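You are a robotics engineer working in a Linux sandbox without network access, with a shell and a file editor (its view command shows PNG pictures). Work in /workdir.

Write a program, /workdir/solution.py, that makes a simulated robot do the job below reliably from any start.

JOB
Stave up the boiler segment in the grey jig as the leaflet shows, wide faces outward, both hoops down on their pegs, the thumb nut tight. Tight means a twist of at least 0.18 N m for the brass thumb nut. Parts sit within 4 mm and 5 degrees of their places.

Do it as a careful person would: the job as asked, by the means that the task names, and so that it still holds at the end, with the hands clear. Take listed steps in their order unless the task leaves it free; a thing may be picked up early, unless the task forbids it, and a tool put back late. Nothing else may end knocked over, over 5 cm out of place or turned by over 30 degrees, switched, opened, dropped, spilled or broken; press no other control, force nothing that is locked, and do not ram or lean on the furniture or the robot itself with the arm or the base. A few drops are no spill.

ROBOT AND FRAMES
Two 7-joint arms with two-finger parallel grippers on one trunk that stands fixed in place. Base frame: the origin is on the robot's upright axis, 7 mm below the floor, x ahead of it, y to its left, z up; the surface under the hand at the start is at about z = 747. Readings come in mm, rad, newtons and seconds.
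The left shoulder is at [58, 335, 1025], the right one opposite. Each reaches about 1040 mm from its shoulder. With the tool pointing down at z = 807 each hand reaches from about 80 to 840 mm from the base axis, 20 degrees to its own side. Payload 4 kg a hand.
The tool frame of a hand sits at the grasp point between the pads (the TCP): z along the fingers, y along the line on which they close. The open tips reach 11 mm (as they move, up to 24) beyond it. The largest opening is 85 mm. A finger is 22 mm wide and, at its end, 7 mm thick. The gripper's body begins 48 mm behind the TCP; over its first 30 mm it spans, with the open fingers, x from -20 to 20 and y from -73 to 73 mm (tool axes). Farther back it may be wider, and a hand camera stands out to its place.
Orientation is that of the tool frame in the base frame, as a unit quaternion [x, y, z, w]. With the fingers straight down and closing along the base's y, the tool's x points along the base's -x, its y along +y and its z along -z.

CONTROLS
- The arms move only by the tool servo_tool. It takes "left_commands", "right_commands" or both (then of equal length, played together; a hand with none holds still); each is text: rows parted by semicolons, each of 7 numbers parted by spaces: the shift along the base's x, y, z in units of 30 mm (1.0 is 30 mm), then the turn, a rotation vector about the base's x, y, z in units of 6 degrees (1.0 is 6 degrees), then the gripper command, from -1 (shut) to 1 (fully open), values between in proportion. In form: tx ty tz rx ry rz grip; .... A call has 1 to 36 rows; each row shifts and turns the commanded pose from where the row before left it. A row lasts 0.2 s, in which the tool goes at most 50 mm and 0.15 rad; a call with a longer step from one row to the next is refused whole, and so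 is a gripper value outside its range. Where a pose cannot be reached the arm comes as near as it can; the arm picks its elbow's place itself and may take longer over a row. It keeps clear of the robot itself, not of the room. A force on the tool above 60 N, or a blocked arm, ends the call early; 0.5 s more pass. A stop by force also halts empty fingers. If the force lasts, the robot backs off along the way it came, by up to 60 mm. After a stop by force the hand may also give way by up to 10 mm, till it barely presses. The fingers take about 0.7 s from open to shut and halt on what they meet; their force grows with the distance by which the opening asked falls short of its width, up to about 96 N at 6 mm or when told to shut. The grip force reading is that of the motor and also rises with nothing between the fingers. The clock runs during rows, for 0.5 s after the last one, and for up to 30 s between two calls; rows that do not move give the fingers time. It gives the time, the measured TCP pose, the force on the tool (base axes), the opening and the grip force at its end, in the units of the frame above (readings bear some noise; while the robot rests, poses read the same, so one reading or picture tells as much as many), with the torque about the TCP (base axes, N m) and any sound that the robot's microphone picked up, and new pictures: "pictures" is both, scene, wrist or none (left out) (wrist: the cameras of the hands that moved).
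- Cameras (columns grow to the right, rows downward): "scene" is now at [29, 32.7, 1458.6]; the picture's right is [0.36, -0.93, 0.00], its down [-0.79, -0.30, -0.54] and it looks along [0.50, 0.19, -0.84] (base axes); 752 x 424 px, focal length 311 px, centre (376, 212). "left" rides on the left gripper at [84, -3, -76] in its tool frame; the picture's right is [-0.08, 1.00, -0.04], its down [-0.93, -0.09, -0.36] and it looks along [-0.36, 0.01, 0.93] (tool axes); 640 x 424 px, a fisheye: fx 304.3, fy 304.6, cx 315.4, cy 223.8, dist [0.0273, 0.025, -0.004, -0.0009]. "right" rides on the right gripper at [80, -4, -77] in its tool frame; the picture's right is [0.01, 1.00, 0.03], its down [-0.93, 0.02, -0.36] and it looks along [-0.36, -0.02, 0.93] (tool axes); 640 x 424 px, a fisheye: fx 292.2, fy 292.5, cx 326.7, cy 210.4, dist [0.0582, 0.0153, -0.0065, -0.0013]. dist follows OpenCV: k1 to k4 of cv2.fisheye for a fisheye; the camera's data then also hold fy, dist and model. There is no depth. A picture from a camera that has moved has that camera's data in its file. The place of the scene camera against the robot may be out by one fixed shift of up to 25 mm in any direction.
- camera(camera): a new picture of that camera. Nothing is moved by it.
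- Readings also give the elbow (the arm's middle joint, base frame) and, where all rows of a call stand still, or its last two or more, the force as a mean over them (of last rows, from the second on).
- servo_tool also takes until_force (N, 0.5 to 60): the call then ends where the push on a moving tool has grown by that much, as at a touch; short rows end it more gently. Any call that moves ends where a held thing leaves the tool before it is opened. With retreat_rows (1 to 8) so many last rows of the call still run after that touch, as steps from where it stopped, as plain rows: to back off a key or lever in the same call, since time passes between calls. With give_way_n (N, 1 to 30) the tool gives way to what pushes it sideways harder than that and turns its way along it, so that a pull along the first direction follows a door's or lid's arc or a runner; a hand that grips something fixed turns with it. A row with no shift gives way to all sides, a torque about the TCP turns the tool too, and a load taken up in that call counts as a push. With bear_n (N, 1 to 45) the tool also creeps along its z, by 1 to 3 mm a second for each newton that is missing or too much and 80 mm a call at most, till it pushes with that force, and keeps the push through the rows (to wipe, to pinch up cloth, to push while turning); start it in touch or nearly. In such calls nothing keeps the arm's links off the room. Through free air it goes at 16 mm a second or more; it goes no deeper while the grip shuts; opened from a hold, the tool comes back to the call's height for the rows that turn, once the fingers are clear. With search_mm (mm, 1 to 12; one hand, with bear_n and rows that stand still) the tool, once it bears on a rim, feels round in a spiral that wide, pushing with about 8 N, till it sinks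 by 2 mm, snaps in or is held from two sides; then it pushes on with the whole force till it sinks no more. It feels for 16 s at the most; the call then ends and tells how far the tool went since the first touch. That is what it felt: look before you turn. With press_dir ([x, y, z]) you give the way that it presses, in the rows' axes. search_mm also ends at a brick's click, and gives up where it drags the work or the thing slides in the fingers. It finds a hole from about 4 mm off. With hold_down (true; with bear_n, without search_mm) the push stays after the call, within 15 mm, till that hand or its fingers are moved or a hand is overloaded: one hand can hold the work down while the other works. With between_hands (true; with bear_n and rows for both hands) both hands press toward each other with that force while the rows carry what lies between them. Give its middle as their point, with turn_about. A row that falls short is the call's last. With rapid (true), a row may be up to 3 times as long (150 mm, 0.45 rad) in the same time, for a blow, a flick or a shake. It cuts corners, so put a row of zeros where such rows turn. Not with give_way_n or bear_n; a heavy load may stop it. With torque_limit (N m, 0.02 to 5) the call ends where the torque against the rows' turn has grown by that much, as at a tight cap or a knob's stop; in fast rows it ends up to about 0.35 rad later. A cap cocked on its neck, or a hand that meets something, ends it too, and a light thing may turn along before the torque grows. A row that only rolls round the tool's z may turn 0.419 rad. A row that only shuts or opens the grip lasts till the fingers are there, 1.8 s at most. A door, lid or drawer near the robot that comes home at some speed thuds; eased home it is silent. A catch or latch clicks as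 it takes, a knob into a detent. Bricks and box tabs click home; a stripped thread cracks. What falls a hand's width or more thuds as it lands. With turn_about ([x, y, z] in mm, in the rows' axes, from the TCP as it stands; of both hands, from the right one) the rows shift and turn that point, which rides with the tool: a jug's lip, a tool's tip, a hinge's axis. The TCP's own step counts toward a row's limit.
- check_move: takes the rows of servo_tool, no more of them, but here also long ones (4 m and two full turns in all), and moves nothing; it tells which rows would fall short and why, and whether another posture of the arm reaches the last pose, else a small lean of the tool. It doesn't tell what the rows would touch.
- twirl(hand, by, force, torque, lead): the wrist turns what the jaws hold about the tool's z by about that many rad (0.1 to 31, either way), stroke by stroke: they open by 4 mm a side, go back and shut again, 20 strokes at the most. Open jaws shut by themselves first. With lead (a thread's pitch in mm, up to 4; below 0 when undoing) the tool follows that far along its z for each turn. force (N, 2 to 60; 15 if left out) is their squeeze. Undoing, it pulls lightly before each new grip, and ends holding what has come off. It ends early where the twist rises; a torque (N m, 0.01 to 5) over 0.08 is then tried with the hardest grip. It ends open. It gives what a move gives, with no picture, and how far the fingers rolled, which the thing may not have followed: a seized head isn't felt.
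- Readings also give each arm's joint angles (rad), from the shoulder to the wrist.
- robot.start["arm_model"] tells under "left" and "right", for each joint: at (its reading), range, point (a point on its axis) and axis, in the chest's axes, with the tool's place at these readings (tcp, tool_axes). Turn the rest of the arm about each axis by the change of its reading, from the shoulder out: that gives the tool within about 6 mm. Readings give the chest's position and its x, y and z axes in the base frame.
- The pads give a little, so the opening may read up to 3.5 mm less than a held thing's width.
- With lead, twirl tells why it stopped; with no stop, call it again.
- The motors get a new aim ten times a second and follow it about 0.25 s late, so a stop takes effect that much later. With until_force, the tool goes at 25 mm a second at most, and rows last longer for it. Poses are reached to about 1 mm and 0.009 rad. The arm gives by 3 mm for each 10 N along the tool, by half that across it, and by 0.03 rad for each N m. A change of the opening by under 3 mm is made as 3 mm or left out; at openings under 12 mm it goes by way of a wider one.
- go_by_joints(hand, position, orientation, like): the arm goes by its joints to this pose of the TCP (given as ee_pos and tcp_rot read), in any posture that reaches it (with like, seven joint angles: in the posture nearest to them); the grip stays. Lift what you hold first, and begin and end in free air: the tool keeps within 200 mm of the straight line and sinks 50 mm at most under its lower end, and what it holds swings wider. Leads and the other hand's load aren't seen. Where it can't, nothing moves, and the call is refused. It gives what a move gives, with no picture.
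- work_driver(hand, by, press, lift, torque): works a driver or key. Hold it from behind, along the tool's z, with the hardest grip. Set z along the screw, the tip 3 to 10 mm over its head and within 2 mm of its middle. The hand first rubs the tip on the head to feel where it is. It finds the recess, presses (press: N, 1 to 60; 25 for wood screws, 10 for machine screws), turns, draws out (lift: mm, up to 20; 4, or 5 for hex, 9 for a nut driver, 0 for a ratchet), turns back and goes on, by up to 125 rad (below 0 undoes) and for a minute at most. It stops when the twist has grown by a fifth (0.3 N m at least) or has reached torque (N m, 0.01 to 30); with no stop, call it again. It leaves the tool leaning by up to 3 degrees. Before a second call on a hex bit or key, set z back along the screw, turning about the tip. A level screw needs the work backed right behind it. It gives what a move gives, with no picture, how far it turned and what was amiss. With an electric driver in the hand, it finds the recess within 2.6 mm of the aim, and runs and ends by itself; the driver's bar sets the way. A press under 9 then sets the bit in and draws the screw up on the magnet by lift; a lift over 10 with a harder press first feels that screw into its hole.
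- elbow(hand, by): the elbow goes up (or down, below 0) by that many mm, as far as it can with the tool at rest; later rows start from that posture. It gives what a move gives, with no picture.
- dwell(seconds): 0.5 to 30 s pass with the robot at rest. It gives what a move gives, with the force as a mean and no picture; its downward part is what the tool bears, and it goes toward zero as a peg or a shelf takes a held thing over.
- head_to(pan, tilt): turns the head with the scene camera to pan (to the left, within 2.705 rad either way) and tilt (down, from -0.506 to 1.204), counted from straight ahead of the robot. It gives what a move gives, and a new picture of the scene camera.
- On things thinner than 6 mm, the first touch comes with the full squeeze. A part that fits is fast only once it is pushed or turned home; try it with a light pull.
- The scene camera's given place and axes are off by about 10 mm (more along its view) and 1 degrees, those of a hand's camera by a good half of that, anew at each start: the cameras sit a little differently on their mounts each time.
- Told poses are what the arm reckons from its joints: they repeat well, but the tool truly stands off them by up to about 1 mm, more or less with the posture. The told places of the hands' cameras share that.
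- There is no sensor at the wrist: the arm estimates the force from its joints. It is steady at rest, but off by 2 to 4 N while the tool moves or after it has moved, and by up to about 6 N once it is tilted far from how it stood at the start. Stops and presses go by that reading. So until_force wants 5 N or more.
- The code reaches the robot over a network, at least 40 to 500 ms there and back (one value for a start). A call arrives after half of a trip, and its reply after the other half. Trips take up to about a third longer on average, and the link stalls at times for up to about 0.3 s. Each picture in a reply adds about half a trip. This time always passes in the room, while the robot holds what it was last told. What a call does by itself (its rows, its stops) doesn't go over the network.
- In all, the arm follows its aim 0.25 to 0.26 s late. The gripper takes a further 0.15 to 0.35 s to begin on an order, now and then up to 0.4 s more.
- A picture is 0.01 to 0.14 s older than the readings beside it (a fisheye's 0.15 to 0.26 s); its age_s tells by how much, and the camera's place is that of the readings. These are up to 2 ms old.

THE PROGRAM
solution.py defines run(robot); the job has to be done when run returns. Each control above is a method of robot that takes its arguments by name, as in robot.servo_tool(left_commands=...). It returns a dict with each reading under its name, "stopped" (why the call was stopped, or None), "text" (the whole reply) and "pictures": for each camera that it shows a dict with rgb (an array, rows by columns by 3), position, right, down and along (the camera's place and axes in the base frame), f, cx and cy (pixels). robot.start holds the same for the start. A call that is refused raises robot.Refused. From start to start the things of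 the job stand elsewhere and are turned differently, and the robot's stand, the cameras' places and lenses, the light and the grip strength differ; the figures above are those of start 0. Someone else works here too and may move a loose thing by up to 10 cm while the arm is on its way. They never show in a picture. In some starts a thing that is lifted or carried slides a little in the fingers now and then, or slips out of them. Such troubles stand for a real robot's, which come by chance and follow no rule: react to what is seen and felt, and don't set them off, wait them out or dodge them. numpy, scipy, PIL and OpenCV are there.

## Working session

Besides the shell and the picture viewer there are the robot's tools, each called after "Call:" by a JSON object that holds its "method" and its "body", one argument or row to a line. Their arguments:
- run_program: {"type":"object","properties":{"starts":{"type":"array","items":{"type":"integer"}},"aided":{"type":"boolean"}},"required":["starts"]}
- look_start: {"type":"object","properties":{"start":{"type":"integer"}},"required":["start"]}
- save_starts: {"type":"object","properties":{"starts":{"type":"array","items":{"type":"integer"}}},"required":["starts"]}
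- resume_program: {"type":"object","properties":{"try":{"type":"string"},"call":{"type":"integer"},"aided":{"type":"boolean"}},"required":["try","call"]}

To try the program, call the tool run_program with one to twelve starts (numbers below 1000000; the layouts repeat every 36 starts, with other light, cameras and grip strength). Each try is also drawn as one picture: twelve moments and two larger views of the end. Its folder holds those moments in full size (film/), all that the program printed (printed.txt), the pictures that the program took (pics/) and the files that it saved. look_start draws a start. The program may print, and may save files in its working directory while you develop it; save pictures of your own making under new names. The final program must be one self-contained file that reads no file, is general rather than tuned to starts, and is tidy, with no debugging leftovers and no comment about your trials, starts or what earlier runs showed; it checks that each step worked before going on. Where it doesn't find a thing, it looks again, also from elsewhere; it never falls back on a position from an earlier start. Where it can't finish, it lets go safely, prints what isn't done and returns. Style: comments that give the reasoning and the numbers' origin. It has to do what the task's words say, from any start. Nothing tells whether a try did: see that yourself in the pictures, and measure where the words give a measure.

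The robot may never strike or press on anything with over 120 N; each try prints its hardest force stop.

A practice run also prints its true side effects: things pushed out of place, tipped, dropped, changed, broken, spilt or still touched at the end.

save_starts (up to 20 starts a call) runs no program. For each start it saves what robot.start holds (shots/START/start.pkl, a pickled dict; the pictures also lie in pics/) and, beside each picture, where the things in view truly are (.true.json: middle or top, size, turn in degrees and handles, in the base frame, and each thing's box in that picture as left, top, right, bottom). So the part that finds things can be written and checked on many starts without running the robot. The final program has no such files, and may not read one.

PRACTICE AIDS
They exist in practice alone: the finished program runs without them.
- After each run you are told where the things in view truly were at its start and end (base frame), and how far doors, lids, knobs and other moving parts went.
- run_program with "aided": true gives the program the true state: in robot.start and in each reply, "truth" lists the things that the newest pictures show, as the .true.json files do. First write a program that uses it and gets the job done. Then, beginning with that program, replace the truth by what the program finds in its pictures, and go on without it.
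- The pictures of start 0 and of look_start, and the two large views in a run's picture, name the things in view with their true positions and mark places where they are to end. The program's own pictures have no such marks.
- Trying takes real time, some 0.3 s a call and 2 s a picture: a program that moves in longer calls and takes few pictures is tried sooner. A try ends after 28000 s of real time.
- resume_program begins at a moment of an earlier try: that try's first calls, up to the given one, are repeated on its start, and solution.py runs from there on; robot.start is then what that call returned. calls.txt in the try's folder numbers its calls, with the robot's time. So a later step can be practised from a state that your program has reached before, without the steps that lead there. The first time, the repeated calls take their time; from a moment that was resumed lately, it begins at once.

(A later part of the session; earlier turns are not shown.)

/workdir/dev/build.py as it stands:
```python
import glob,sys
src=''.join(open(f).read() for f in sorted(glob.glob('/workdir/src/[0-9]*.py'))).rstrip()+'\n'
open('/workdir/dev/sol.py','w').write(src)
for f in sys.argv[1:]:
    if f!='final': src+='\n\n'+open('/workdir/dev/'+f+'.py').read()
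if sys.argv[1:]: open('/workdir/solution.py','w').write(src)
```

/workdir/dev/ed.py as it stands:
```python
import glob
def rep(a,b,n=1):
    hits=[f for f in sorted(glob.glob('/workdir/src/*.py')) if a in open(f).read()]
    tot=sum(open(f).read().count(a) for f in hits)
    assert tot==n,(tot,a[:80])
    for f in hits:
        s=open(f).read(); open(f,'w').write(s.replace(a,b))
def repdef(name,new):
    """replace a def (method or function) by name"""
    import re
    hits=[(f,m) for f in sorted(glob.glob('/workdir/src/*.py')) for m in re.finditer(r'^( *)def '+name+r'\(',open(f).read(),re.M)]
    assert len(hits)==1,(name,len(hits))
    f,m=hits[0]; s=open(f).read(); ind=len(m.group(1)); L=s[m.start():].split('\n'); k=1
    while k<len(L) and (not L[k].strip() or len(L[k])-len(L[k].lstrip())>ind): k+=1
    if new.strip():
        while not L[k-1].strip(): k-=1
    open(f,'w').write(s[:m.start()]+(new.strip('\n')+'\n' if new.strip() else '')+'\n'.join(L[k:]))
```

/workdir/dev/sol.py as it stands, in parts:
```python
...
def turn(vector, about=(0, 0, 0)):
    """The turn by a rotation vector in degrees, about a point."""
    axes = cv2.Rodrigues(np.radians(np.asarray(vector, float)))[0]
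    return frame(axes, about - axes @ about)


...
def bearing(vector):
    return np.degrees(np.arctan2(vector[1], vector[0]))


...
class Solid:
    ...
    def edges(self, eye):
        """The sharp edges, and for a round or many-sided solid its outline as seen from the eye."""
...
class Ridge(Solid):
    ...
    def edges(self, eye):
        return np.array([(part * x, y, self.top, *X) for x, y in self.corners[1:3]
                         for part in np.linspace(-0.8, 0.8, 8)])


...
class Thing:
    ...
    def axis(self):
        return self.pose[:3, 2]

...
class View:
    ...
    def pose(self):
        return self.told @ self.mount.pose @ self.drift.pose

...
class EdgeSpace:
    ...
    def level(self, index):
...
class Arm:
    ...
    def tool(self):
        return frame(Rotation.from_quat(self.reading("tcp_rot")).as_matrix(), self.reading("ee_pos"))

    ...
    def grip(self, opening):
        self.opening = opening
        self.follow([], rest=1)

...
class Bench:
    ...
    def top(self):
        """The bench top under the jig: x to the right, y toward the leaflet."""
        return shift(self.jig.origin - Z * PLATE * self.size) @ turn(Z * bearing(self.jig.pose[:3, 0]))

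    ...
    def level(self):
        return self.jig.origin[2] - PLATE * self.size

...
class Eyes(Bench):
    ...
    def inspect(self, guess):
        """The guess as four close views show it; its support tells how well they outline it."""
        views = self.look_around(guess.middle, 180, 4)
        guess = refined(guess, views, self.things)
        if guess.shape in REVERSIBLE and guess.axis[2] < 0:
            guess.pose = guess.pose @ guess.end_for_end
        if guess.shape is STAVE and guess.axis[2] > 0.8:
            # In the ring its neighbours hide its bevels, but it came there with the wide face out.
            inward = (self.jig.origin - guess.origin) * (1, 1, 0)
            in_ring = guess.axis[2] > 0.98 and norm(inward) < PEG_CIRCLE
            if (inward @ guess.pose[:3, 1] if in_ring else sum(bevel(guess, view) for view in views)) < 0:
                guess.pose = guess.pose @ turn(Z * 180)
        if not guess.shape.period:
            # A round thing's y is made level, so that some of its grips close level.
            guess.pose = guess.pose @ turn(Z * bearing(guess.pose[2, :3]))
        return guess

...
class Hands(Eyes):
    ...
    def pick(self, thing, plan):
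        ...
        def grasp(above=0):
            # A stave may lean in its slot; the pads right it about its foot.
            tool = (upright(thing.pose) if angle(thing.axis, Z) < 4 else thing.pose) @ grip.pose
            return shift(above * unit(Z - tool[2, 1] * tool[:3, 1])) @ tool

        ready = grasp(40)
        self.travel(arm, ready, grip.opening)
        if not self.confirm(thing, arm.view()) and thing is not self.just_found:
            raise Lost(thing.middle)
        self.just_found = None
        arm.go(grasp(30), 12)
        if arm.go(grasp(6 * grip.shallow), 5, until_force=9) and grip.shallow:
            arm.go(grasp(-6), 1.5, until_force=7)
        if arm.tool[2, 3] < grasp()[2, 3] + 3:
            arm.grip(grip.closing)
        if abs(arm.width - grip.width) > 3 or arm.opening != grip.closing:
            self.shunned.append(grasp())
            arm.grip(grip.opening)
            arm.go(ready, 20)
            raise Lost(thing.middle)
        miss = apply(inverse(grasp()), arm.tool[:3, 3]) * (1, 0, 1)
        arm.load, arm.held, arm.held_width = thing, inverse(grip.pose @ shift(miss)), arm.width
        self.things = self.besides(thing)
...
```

Call:
{"method": "run_program", "body": {
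  "starts": [56,35,4,11],
  "aided": true
}}

```text
start 56: the program ran to its end; ended at 753 s after 241 calls; force stops 0; side effects: none; picture: runs/031_start56/film.png
truly, at the start (base frame, mm): bossed former middle [647.0, 371.0, 752.0], turned -114.0 degrees; bossed former middle [414.0, 163.0, 752.0], turned 26.0 degrees; long spacer sleeve middle [776.0, 314.0, 766.0], turned 60.0 degrees; bevelled stave middle [718.0, 316.0, 788.0], turned -133.0 degrees; bevelled stave middle [694.0, 290.0, 788.0], turned -133.0 degrees; bevelled stave middle [671.0, 265.0, 788.0], turned -133.0 degrees; bevelled stave middle [749.0, 287.0, 788.0], turned -133.0 degrees; bevelled stave middle [725.0, 261.0, 788.0], turned -133.0 degrees; bevelled stave middle [701.0, 236.0, 788.0], turned -133.0 degrees; bevelled stave middle [474.0, 57.0, 788.0], turned -133.0 degrees; bevelled stave middle [450.0, 32.0, 788.0], turned -133.0 degrees; bevelled stave middle [426.0, 6.0, 788.0], turned -133.0 degrees; bevelled stave middle [505.0, 28.0, 788.0], turned -133.0 degrees; bevelled stave middle [481.0, 3.0, 788.0], turned -133.0 degrees; bevelled stave middle [457.0, -23.0, 788.0], turned -133.0 degrees; clamping hoop middle [776.0, 205.0, 747.0], turned -129.0 degrees
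truly, at the end (base frame, mm): bossed former middle [595.0, 139.0, 766.0], turned -144.0 degrees; bossed former middle [595.0, 139.0, 843.0], turned 56.0 degrees; long spacer sleeve middle [595.0, 140.0, 804.0], turned 30.0 degrees; bevelled stave middle [718.0, 316.0, 788.0], turned -133.0 degrees; bevelled stave middle [694.0, 290.0, 788.0], turned -133.0 degrees; bevelled stave middle [671.0, 265.0, 788.0], turned -133.0 degrees; bevelled stave middle [749.0, 287.0, 788.0], turned -133.0 degrees; bevelled stave middle [725.0, 261.0, 788.0], turned -133.0 degrees; bevelled stave middle [701.0, 236.0, 788.0], turned -133.0 degrees; bevelled stave middle [474.0, 57.0, 788.0], turned -133.0 degrees; bevelled stave middle [450.0, 32.0, 788.0], turned -133.0 degrees; bevelled stave middle [426.0, 6.0, 788.0], turned -133.0 degrees; bevelled stave middle [505.0, 28.0, 788.0], turned -133.0 degrees; bevelled stave middle [481.0, 3.0, 788.0], turned -133.0 degrees; bevelled stave middle [457.0, -23.0, 788.0], turned -133.0 degrees; clamping hoop middle [776.0, 205.0, 747.0], turned -129.0 degrees
staged [49. 95.  7.] [-0.02 -0.01 -1.  ]

start 35: the program ran to its end; ended at 720 s after 216 calls; force stops 0; side effects: none; picture: runs/031_start35/film.png
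truly, at the start (base frame, mm): bossed former middle [646.0, 246.0, 746.0], turned -8.0 degrees; bossed former middle [406.0, -29.0, 746.0], turned -90.0 degrees; long spacer sleeve middle [643.0, 141.0, 760.0], turned -56.0 degrees; bevelled stave middle [735.0, 155.0, 783.0], turned -134.0 degrees; bevelled stave middle [710.0, 129.0, 783.0], turned -134.0 degrees; bevelled stave middle [685.0, 103.0, 783.0], turned -134.0 degrees; bevelled stave middle [767.0, 125.0, 783.0], turned -134.0 degrees; bevelled stave middle [742.0, 99.0, 783.0], turned -134.0 degrees; bevelled stave middle [717.0, 73.0, 783.0], turned -134.0 degrees; bevelled stave middle [488.0, -101.0, 783.0], turned -134.0 degrees; bevelled stave middle [463.0, -127.0, 783.0], turned -134.0 degrees; bevelled stave middle [438.0, -153.0, 783.0], turned -134.0 degrees; bevelled stave middle [519.0, -132.0, 783.0], turned -134.0 degrees; bevelled stave middle [494.0, -157.0, 783.0], turned -134.0 degrees; bevelled stave middle [470.0, -183.0, 783.0], turned -134.0 degrees; clamping hoop middle [826.0, 31.0, 740.0], turned -118.0 degrees
truly, at the end (base frame, mm): bossed former middle [610.0, -21.0, 760.0], turned -9.0 degrees; bossed former middle [610.0, -21.0, 840.0], turned -61.0 degrees; long spacer sleeve middle [610.0, -21.0, 800.0], turned -56.0 degrees; bevelled stave middle [735.0, 155.0, 783.0], turned -134.0 degrees; bevelled stave middle [710.0, 129.0, 783.0], turned -134.0 degrees; bevelled stave middle [685.0, 103.0, 783.0], turned -134.0 degrees; bevelled stave middle [767.0, 125.0, 783.0], turned -134.0 degrees; bevelled stave middle [742.0, 99.0, 783.0], turned -134.0 degrees; bevelled stave middle [717.0, 73.0, 783.0], turned -134.0 degrees; bevelled stave middle [488.0, -101.0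, 783.0], turned -134.0 degrees; bevelled stave middle [463.0, -127.0, 783.0], turned -134.0 degrees; bevelled stave middle [438.0, -153.0, 783.0], turned -134.0 degrees; bevelled stave middle [519.0, -132.0, 783.0], turned -134.0 degrees; bevelled stave middle [494.0, -157.0, 783.0], turned -134.0 degrees; bevelled stave middle [470.0, -183.0, 783.0], turned -134.0 degrees; clamping hoop middle [826.0, 31.0, 740.0], turned -118.0 degrees
staged [49. 99.  8.] [-0.03 -0.01 -1.  ]

start 4: the program ran to its end; ended at 813 s after 270 calls; force stops 0; side effects: none; picture: runs/031_start4/film.png
truly, at the start (base frame, mm): bossed former middle [627.0, 58.0, 743.0], turned -31.0 degrees; bossed former middle [346.0, -152.0, 743.0], turned -116.0 degrees; long spacer sleeve middle [372.0, -69.0, 756.0], turned -65.0 degrees; bevelled stave middle [712.0, 9.0, 779.0], turned -140.0 degrees; bevelled stave middle [685.0, -13.0, 779.0], turned -140.0 degrees; bevelled stave middle [658.0, -35.0, 779.0], turned -140.0 degrees; bevelled stave middle [739.0, -23.0, 779.0], turned -140.0 degrees; bevelled stave middle [712.0, -46.0, 779.0], turned -140.0 degrees; bevelled stave middle [685.0, -68.0, 779.0], turned -140.0 degrees; bevelled stave middle [438.0, -218.0, 779.0], turned -140.0 degrees; bevelled stave middle [411.0, -240.0, 779.0], turned -140.0 degrees; bevelled stave middle [384.0, -263.0, 779.0], turned -140.0 degrees; bevelled stave middle [465.0, -251.0, 779.0], turned -140.0 degrees; bevelled stave middle [438.0, -273.0, 779.0], turned -140.0 degrees; bevelled stave middle [411.0, -295.0, 779.0], turned -140.0 degrees; clamping hoop middle [789.0, -161.0, 737.0], turned -132.0 degrees
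truly, at the end (base frame, mm): bossed former middle [568.0, -151.0, 756.0], turned -31.0 degrees; bossed former middle [568.0, -151.0, 834.0], turned -89.0 degrees; long spacer sleeve middle [568.0, -151.0, 795.0], turned -65.0 degrees; bevelled stave middle [712.0, 9.0, 779.0], turned -140.0 degrees; bevelled stave middle [685.0, -13.0, 779.0], turned -140.0 degrees; bevelled stave middle [658.0, -35.0, 779.0], turned -140.0 degrees; bevelled stave middle [739.0, -23.0, 779.0], turned -140.0 degrees; bevelled stave middle [712.0, -46.0, 779.0], turned -140.0 degrees; bevelled stave middle [685.0, -68.0, 779.0], turned -140.0 degrees; bevelled stave middle [438.0, -218.0, 779.0], turned -140.0 degrees; bevelled stave middle [411.0, -240.0, 779.0], turned -140.0 degrees; bevelled stave middle [384.0, -263.0, 779.0], turned -140.0 degrees; bevelled stave middle [465.0, -251.0, 779.0], turned -140.0 degrees; bevelled stave middle [438.0, -273.0, 779.0], turned -140.0 degrees; bevelled stave middle [411.0, -295.0, 779.0], turned -140.0 degrees; clamping hoop middle [789.0, -161.0, 737.0], turned -132.0 degrees
staged [53. 97.  8.] [-0.01  0.01 -1.  ]

start 11: the program ran to its end; ended at 1259 s after 374 calls; force stops 0; side effects: none; picture: runs/031_start11/film.png
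truly, at the start (base frame, mm): bossed former middle [616.0, 261.0, 756.0], turned -81.0 degrees; bossed former middle [328.0, -12.0, 756.0], turned 155.0 degrees; long spacer sleeve middle [357.0, -83.0, 770.0], turned 155.0 degrees; bevelled stave middle [711.0, 258.0, 791.0], turned -133.0 degrees; bevelled stave middle [688.0, 233.0, 791.0], turned -133.0 degrees; bevelled stave middle [664.0, 208.0, 791.0], turned -133.0 degrees; bevelled stave middle [741.0, 230.0, 791.0], turned -133.0 degrees; bevelled stave middle [718.0, 205.0, 791.0], turned -133.0 degrees; bevelled stave middle [695.0, 180.0, 791.0], turned -133.0 degrees; bevelled stave middle [469.0, -4.0, 791.0], turned -133.0 degrees; bevelled stave middle [446.0, -29.0, 791.0], turned -133.0 degrees; bevelled stave middle [423.0, -54.0, 791.0], turned -133.0 degrees; bevelled stave middle [500.0, -32.0, 791.0], turned -133.0 degrees; bevelled stave middle [477.0, -57.0, 791.0], turned -133.0 degrees; bevelled stave middle [454.0, -82.0, 791.0], turned -133.0 degrees; clamping hoop middle [788.0, 119.0, 751.0], turned -151.0 degrees
truly, at the end (base frame, mm): bossed former middle [589.0, 81.0, 770.0], turned -81.0 degrees; bossed former middle [589.0, 81.0, 845.0], turned -145.0 degrees; long spacer sleeve middle [590.0, 81.0, 807.0], turned -175.0 degrees; bevelled stave middle [711.0, 258.0, 791.0], turned -133.0 degrees; bevelled stave middle [688.0, 233.0, 791.0], turned -133.0 degrees; bevelled stave middle [664.0, 208.0, 791.0], turned -133.0 degrees; bevelled stave middle [741.0, 230.0, 791.0], turned -133.0 degrees; bevelled stave middle [718.0, 205.0, 791.0], turned -133.0 degrees; bevelled stave middle [695.0, 180.0, 791.0], turned -133.0 degrees; bevelled stave middle [469.0, -4.0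, 791.0], turned -133.0 degrees; bevelled stave middle [446.0, -29.0, 791.0], turned -133.0 degrees; bevelled stave middle [423.0, -54.0, 791.0], turned -133.0 degrees; bevelled stave middle [500.0, -32.0, 791.0], turned -133.0 degrees; bevelled stave middle [477.0, -57.0, 791.0], turned -133.0 degrees; bevelled stave middle [454.0, -82.0, 791.0], turned -133.0 degrees; clamping hoop middle [788.0, 119.0, 751.0], turned -151.0 degrees
staged [49. 96.  8.] [-0.01  0.01 -1.  ]
```

```bash
cd /workdir/dev && ./sm 031 56 all; ./sm 031 35 all; ./sm 031 4 all; ./sm 031 11 all; ./sm 030 59
```

```text
== 031_start56 753.2 s cpu 73.526
#33 forme l30 c0.78 h0.54 low(-0.3,0.1,0.4) c0.82
#47 sleev l15 c0.76 h0.56 low(-0.6,-0.1,0.0) c0.88
#61 forme l0 c0.71 h0.57 low(0.2,0.3,0.6) c0.83
#75 thumb l30 RELAY(-94,-129,16) c0.82 h0.49 (set_down touch)
  I thumb nut 0.0 > 0.53 [-97.8 -138.1 16.3] z [1. -0. -0.0] 
#98 thumb l30 RELAY(-100,-135,17) c0.58 h0.46 (set_down touch)
  I thumb nut 0.0 > 0.54 [-99.6 -135.7 7.4] z [0.0 0. -1. ] 
#120 thumb l1 RELAY(50,96,17) c0.58 h0.32 (set_down touch)
  I thumb nut 0.0 > 0.59 [49.2 95.2 7.4] z [0.0 -0. -1. ] 
  PRINT staged [49. 95. 7.] [-0.0 -0.0 -1. ]
  DRAG thumb nut
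 (add touch)
  LOST thumb nut [-2. 127. 8.]
  I thumb nut 0.63 > 0.5 [10.1 100.7 7.5] z [0.0 -0. -1. ] 
#168 thumb l1 RELAY(-100,-135,17) c0.55 h0.34 (set_down touch)
  I thumb nut 0.0 > 0.56 [-101.1 -135.7 8. ] z [0.0 -0. -1. ] 
#190 thumb l60 RELAY(-42,-133,16) c0.55 h0.53 (set_down touch)
  I thumb nut 0.0 > 0.47 [-49. -134.8 16.1] z [1. -0. -0.0] 
#212 thumb l35 RELAY(-150,-135,0) c0.64 h0.51(1.3,-0.2,2.5,-0,2.3,0) (set_down touch)
#225 thumb l0 c0.88 h0.4 (put_nut touch) tw14.4 tw12.3 tw5.27! c0.78
== 031_start35 720.3 s cpu 47.748
#32 forme l30 c0.6 h0.54 low(0,0.5,0.4) c0.73
#46 sleev l15 c0.89 h0.49 low(-0.1,0.3,-0.1) c0.84
#60 forme l15 c0.8 h0.55 low(-0.3,0.4,0.1) c0.86
#74 thumb l30 RELAY(-41,-133,16) c0.81 h0.49 (set_down touch)
  I thumb nut 0.0 > 0.55 [-48.3 -135. 17.3] z [1. 0. -0.0] 
#97 thumb l44 RELAY(-150,-135,18) c0.72 h0.44 (set_down touch)
  I thumb nut 0.0 > 0.55 [-150.7 -135.1 7.8] z [0.0 0. -1. ] 
#119 thumb l30 RELAY(50,99,18) c0.66 h0.42 (set_down touch)
  I thumb nut 0.0 > 0.56 [49. 98.8 8.2] z [0.0 0. -1. ] 
  PRINT staged [49. 99. 8.] [-0.0 -0.0 -1. ]
#142 thumb r2 RELAY(-50,-135,18) c0.52 h0.32 (set_down touch)
  I thumb nut 0.0 > 0.52 [-50.2 -135.2 7.6] z [0.0 -0. -1. ] 
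#165 thumb l31 RELAY(-59,-137,16) c0.48 h0.41 (set_down touch)
  I thumb nut 0.0 > 0.58 [-53. -128.6 17.5] z [1. -0. 0.] 
#187 thumb l30 RELAY(-50,-135,0) c0.69 h0.43 (set_down touch)
#200 thumb l0 c0.83 h0.43 (put_nut touch) tw14.4 tw12.3 tw10.1! c0.78
== 031_start4 813.4 s cpu 78.418
#33 forme l30 c0.65 h0.59 low(0,0.2,0.2) c0.68
#47 sleev l15 c0.85 h0.52 low(-0.2,0.8,-0.3) c0.84
#61 forme l15 c0.74 h0.52(-0.7,-0.7,-1.3,-1.2,2,-0) TRUE0.3,-0.4,0 4/2 low(0.2,0.3,0.9) c0.78
#75 thumb l30 RELAY(-92,-132,16) c0.73 h0.48 (set_down touch)
  I thumb nut 0.0 > 0.55 [-102.6 -135.5 16.9] z [1. -0. -0.0] 
#97 thumb l30 RELAY(-100,-135,17) c0.68 h0.36 (set_down touch)
  I thumb nut 0.0 > 0.52 [-99.4 -135.4 7.5] z [0.0 0. -1. ] 
#119 thumb r1 RELAY(50,96,17) c0.57 h0.29 (set_down touch)
  I thumb nut 0.0 > 0.53 [53.1 97.3 7.7] z [0.0 0. -1. ] 
  PRINT staged [53. 97. 8.] [-0.0 0.0 -1. ]
#142 thumb r14 RELAY(-150,-135,17) c0.62 h0.39 (set_down touch)
  I thumb nut 0.0 > 0.52 [-151.2 -133.7 8. ] z [0.0 0. -1. ] 
#165 thumb l30 RELAY(-108,-138,16) c0.55 h0.41 (set_down touch)
  I thumb nut 0.0 > 0.52 [-101. -136. 16.9] z [1. -0. -0.0] 
#187 thumb l30 RELAY(-100,-135,0) c0.79 (set_down SLIP)
  LOST thumb nut [-100. -135. 40.]
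  I thumb nut 0.58 > 0.51 [-150. -139.1 8.4] z [0.0 0. -1. ] 
#217 thumb l43 RELAY(-158,-138,16) c0.54 h0.43 (set_down touch)
  I thumb nut 0.0 > 0.44 [-153.3 -128.5 16.9] z [1. 0. -0.] 
#240 thumb l30 RELAY(-100,-135,0) c0.68 h0.43 (set_down touch)
#253 thumb r0 c0.77 h0.41 (put_nut touch) tw15.3 tw12.5 tw8.30! c0.76
== 031_start11 1259.1 s cpu 454.76
#33 forme l30 c0.71 h0.44 low(-0.2,0.1,0.3) c0.76
#47 sleev l0 c0.8 h0.4 low(0.2,0,0.0) c0.7
#61 forme l0 c0.62 h0.45 TRUE-2.8,-1.5,1.4 1/1 low(0.1,0.7,0.2) c0.69
#75 thumb l30 RELAY(-144,-129,16) c0.7 h0.45 (set_down touch)
  I thumb nut 0.0 > 0.38 [-151.3 -134.4 16.4] z [1. 0. -0.0] 
#97 thumb l25 RELAY(-150,-135,17) c0.52 h0.43 (set_down touch)
  I thumb nut 0.0 > 0.46 [-149.7 -135.3 7.8] z [0.0 0. -1. ] 
#119 thumb l2 RELAY(50,94,17) c0.5 h0.26 (set_down touch)
  I thumb nut 0.0 > 0.57 [49.4 95.5 7.5] z [0.0 0. -1. ] 
  PRINT staged [49. 96. 8.] [-0.0 0.0 -1. ]
  DRAG thumb nut
 (add touch)
  LOST thumb nut [51. 140. 5.]
  I thumb nut 0.63 > 0.59 [49.7 140.2 7.3] z [0.0 0. -1. ] 
#168 thumb l58 RELAY(42,-132,16) c0.5
  LOST thumb nut [49. 140. 7.]
  I thumb nut 0.58 > 0.41 [49.3 140.8 8.5] z [0.0 -0. -1. ] 
 STOP(#264 look_at/travel left hand out of reach, approached as far as the arm can: row 7 (row)
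  I thumb nut 0.4 > 0.27 [-534.8 -135.9 11.6] z [0.0 0. 1. ] 
#320 thumb l30 RELAY(-156,-141,16) c0.45 h0.43 (set_down touch)
  I thumb nut 0.0 > 0.45 [-143.3 -141.8 15.9] z [1. 0. 0.0] 
#345 thumb l28 RELAY(-150,-135,0) c0.63 h0.5 (set_down touch)
#358 thumb l0 c0.7 h0.41 (put_nut touch) tw14.4 tw12.5 tw4.27! c0.71
== 030_start59 1426.6 s cpu 79.104 ring0.66 ring0.70 ring0.70
#157 stave r24 RELAY(0,-135,0) c0.94 h (set_down touch)
#199 stave r24 c0.95 h TRUE1,0.2,-2.9 1/0 t3.8 low(1.2,0.7,0.5) c0.8
#294 stave r12 c0.91 h t0.1 low(-0,0.4,9.0) FEEL[-1.5, 0.0, -0.5] low(0.2,0.5,0.2) c0.96
#322 forme r15 c0.02
  LOST former [245. -147. 13.]
#346 forme r14 c0.69 h0.61 low(1,0.5,8.1) FEEL[0.0, 1.1, -0.7] low(-0.1,0.5,-0.1) c0.87
#412 hoop r10 c0.7 h0.58 low(0.1,0.1,33.6) h0.55(-1.4,-1.2,-1.8,-0.1,0.6,-0.1) z107/0 (press_hoop touch) press(7.3,7.4) z86/7 press(1.3,0.7) z80/1 press(0.6,0.6) z79/1
#495 thumb r0 c0.83 h0.44 (put_nut touch) tw16.7 tw12.5 tw5.62! c0.91
```

```bash
cd /workdir/dev && grep -A22 "^#168 " ../runs/031_start11/log.txt | cut -c1-220; grep "^#26[3-8] " ../runs/031_start11/log.txt | cut -c1-420; grep -n "LIKELY, \|PLAIN" ../src/2_vision.py; sed -n 1,11p ../src/2_vision.py; sed -n 175,187p ../src/2_vision.py
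```

```text
#168 395.2 r camer aligned_view/view [616.2, -74.5, 877.6] F [1.4, 1.1, -0.9] w 85.3 0.0 j [0.1, 0.9, -0.5, 1.2, 0.2, 1.0, -0.5]
INSPECT thumb nut 0.63 > 0.59 [ 49.7 140.2   7.3] z [ 0.03  0.   -1.  ] 
FOUND 0.59 [ 49.7 140.2   7.3] axes z [ 0.03  0.   -1.  ]
PICK thumb nut left 12.43 tilt 58 at [ 50. 140.   7.] to [  42. -132.   16.]
#169 406.8 r servo travel/park [309.6, -415.0, 1065.3] F [2.8, -0.5, -0.7] w 85.3 0.0 j [-0.4, -0.1, -0.0, 1.9, -0.0, 1.4, -1.2]
#170 412.4 l servo pick/travel [648.5, -54.2, 804.6] F [0.4, -1.7, -1.9] w 47.2 0.2 j [-1.8, -1.4, -2.0, 1.2, -0.1, 0.6, -1.4]
#171 412.4 l camer pick/view [648.5, -54.2, 804.6] F [0.4, -1.7, -1.9] w 47.2 0.2 j [-1.8, -1.4, -2.0, 1.2, -0.1, 0.6, -1.4]
  confirm thumb nut 0.5 [-0.2, 0.2, -0.1, 0.0, 0.0, -0.1]
#172 413.5 l servo attempt/pick [648.1, -54.2, 793.6] F [0.4, -1.9, -2.7] w 47.2 0.1 j [-1.8, -1.4, -2.1, 1.2, -0.1, 0.6, -1.5]
#173 415.3 l servo attempt/pick [648.1, -54.6, 767.1] F [-0.2, -0.2, 2.8] w 47.2 0.0 j [-1.8, -1.5, -2.1, 1.2, -0.1, 0.6, -1.5]
#174 416.1 l servo pick/grip [648.1, -54.6, 767.0] F [-0.1, -0.3, 2.9] w 47.2 0.1 j [-1.8, -1.5, -2.1, 1.2, -0.1, 0.6, -1.5]
#175 417.1 l servo attempt/pick [648.5, -54.3, 801.9] F [0.6, -1.9, -1.7] w 47.2 0.1 j [-1.8, -1.4, -2.1, 1.2, -0.1, 0.6, -1.4]
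#176 419.4 l servo add/rise_clear [648.1, -54.2, 891.0] F [0.4, -3.2, -1.6] w 47.2 0.1 j [-1.8, -1.2, -2.0, 1.2, -0.0, 0.7, -1.3]
LOST thumb nut [ 49. 140.   7.]
#177 422.3 l servo look_at/travel [599.2, -71.5, 919.9] F [1.1, -0.3, -0.7] w 47.2 0.1 j [-2.2, -0.9, -2.4, 1.0, -0.5, 1.1, -1.4]
#178 423.7 l servo look_at/grip [599.2, -71.5, 919.9] F [1.3, -0.3, -0.7] w 85.3 0.2 j [-2.2, -0.9, -2.4, 1.0, -0.5, 1.1, -1.4]
#179 423.7 l camer aligned_view/view [599.2, -71.5, 919.9] F [1.3, -0.3, -0.7] w 85.3 0.2 j [-2.2, -0.9, -2.4, 1.0, -0.5, 1.1, -1.4]
#180 427.8 l servo look_at/travel [572.5, -102.5, 902.0] F [2.2, -1.5, -1.2] w 85.3 0.1 j [-2.1, -1.1, -2.5, 0.7, -0.0, 1.4, -0.2]
#181 427.8 l camer aligned_view/view [572.5, -102.5, 902.0] F [2.2, -1.5, -1.2] w 85.3 0.1 j [-2.1, -1.1, -2.5, 0.7, -0.0, 1.4, -0.2]
#182 431.4 l servo look_at/travel [638.5, 34.1, 911.9] F [0.5, -1.4, 1.6] w 85.3 0.0 j [-2.6, -0.9, -2.5, 1.2, -1.0, 1.3, -0.3]
#183 431.4 l camer aligned_view/view [638.5, 34.1, 911.9] F [0.5, -1.4, 1.6] w 85.3 0.0 j [-2.6, -0.9, -2.5, 1.2, -1.0, 1.3, -0.3]
#184 433.8 l servo look_at/travel [690.6, -15.6, 919.1] F [1.4, -1.3, -1.1] w 85.3 0.1 j [-2.5, -1.0, -2.4, 0.8, -0.8, 1.3, -0.1]
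#185 433.8 l camer aligned_view/view [690.6, -15.6, 919.1] F [1.4, -1.3, -1.1] w 85.3 0.1 j [-2.5, -1.0, -2.4, 0.8, -0.8, 1.3, -0.1]
#263 749.4 l camer aligned_view/view [659.0, 213.4, 911.7] F [-0.1, 0.5, -0.3] w 85.3 0.2 j [-2.5, -1.1, -2.2, 0.8, -0.3, 1.5, 2.5]
#264 751.8 l servo look_at/travel [567.7, 293.9, 918.1] F [1.4, -0.4, -0.8] w 85.3 0.1 j [-3.0, -0.4, -3.1, 2.0, 0.0, 0.2, 3.1] left hand out of reach, approached as far as the arm can: row 7 (row 7: joint 1, 3, 7 at its end (1 is at the shoulder); short by 4.0 mm and 0.017 rad)
#265 752.8 l servo travel/rise_clear [568.1, 294.3, 917.8] F [1.6, -0.2, -0.6] w 85.3 0.0 j [-3.0, -0.4, -3.1, 2.0, 0.0, 0.2, 3.1]
#266 765.9 l go_by travel/unwind [308.3, 414.5, 1065.2] F [-0.4, -0.1, -0.5] w 85.3 0.1 j [-0.3, -0.1, 0.0, 1.9, 0.0, 1.3, -1.2]
#267 773.8 l servo look_at/travel [560.6, 299.4, 920.5] F [0.9, -2.6, -1.5] w 85.3 0.0 j [-0.1, 0.4, -0.3, 2.1, 0.6, 0.3, 2.4]
#268 775.2 l servo look_at/travel [567.7, 296.4, 917.1] F [0.9, 0.0, -1.4] w 85.3 0.0 j [-0.1, 0.4, -0.3, 2.1, 0.6, 0.2, 2.4]
8:# The same for `outlined`: a chance fit stays under PLAIN, a true one in dim light is still over FAINT.
9:PLAIN, FAINT = 0.45, 0.36
# ----------------------------------------------------------------------------------------------
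# Seeing
# ----------------------------------------------------------------------------------------------

# Shares of a model's edge points that find an edge: a chance fit over several views stays under SURE.
# LIKELY is enough for a thing that is expected at just that place.
SURE, LIKELY = 0.56, 0.42
# The same for `outlined`: a chance fit stays under PLAIN, a true one in dim light is still over FAINT.
PLAIN, FAINT = 0.45, 0.36


def outlined(thing, views, others):
    """From 0 to 1, how well the views show the thing's edges, as a whole and on its weakest side.

    A false fit along the edge of a tray or the bench has its long sides but no ends."""
    matches = [view.match(thing, others, 1.5) for view in views]
    points, rates, misses, weights = (np.concatenate(column) for column in zip(*matches))
    outward = rates @ thing.pose[:3, :3] * np.sum(rates * (points - thing.middle), 1)[:, None]
    sides, hits = np.c_[outward, -outward].argmax(1), weights * np.exp(-misses ** 2)
    counts = np.bincount(sides, minlength=6)
    shares = (np.bincount(sides, hits, 6) / (counts + 3))[counts >= min(12, np.sort(counts)[2])]
    return np.sqrt(shares.min() * hits.sum() / (len(hits) + 25))
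```

```bash
cd /workdir/dev && cat > /tmp/t.py <<'E'
from ed import *
rep('''            # A round thing's y is made level, so that some of its grips close level.
            guess.pose = guess.pose @ turn(Z * bearing(guess.pose[2, :3]))
''','''            # A round thing's axes are chosen so that some of its grips close level and along the plate's edges.
            way = self.top[:3, 0] if abs(guess.axis[2]) > 0.99 else Z
            guess.pose = guess.pose @ turn(Z * bearing(way @ guess.pose[:3, :3]))
''')
rep('''        if arm.tool[2, 3] < grasp()[2, 3] + 3:
''','''        # Pads that stay higher than this have come down on the thing, or would hold too little of it.
        if arm.tool[2, 3] < grasp()[2, 3] + (3 if grip.shallow else 5):
''')
E
python3 - < /tmp/t.py; python3 build.py hooks; python3 lint.py
```

```text
unused local edges eye
undefined set()
self? set()
```

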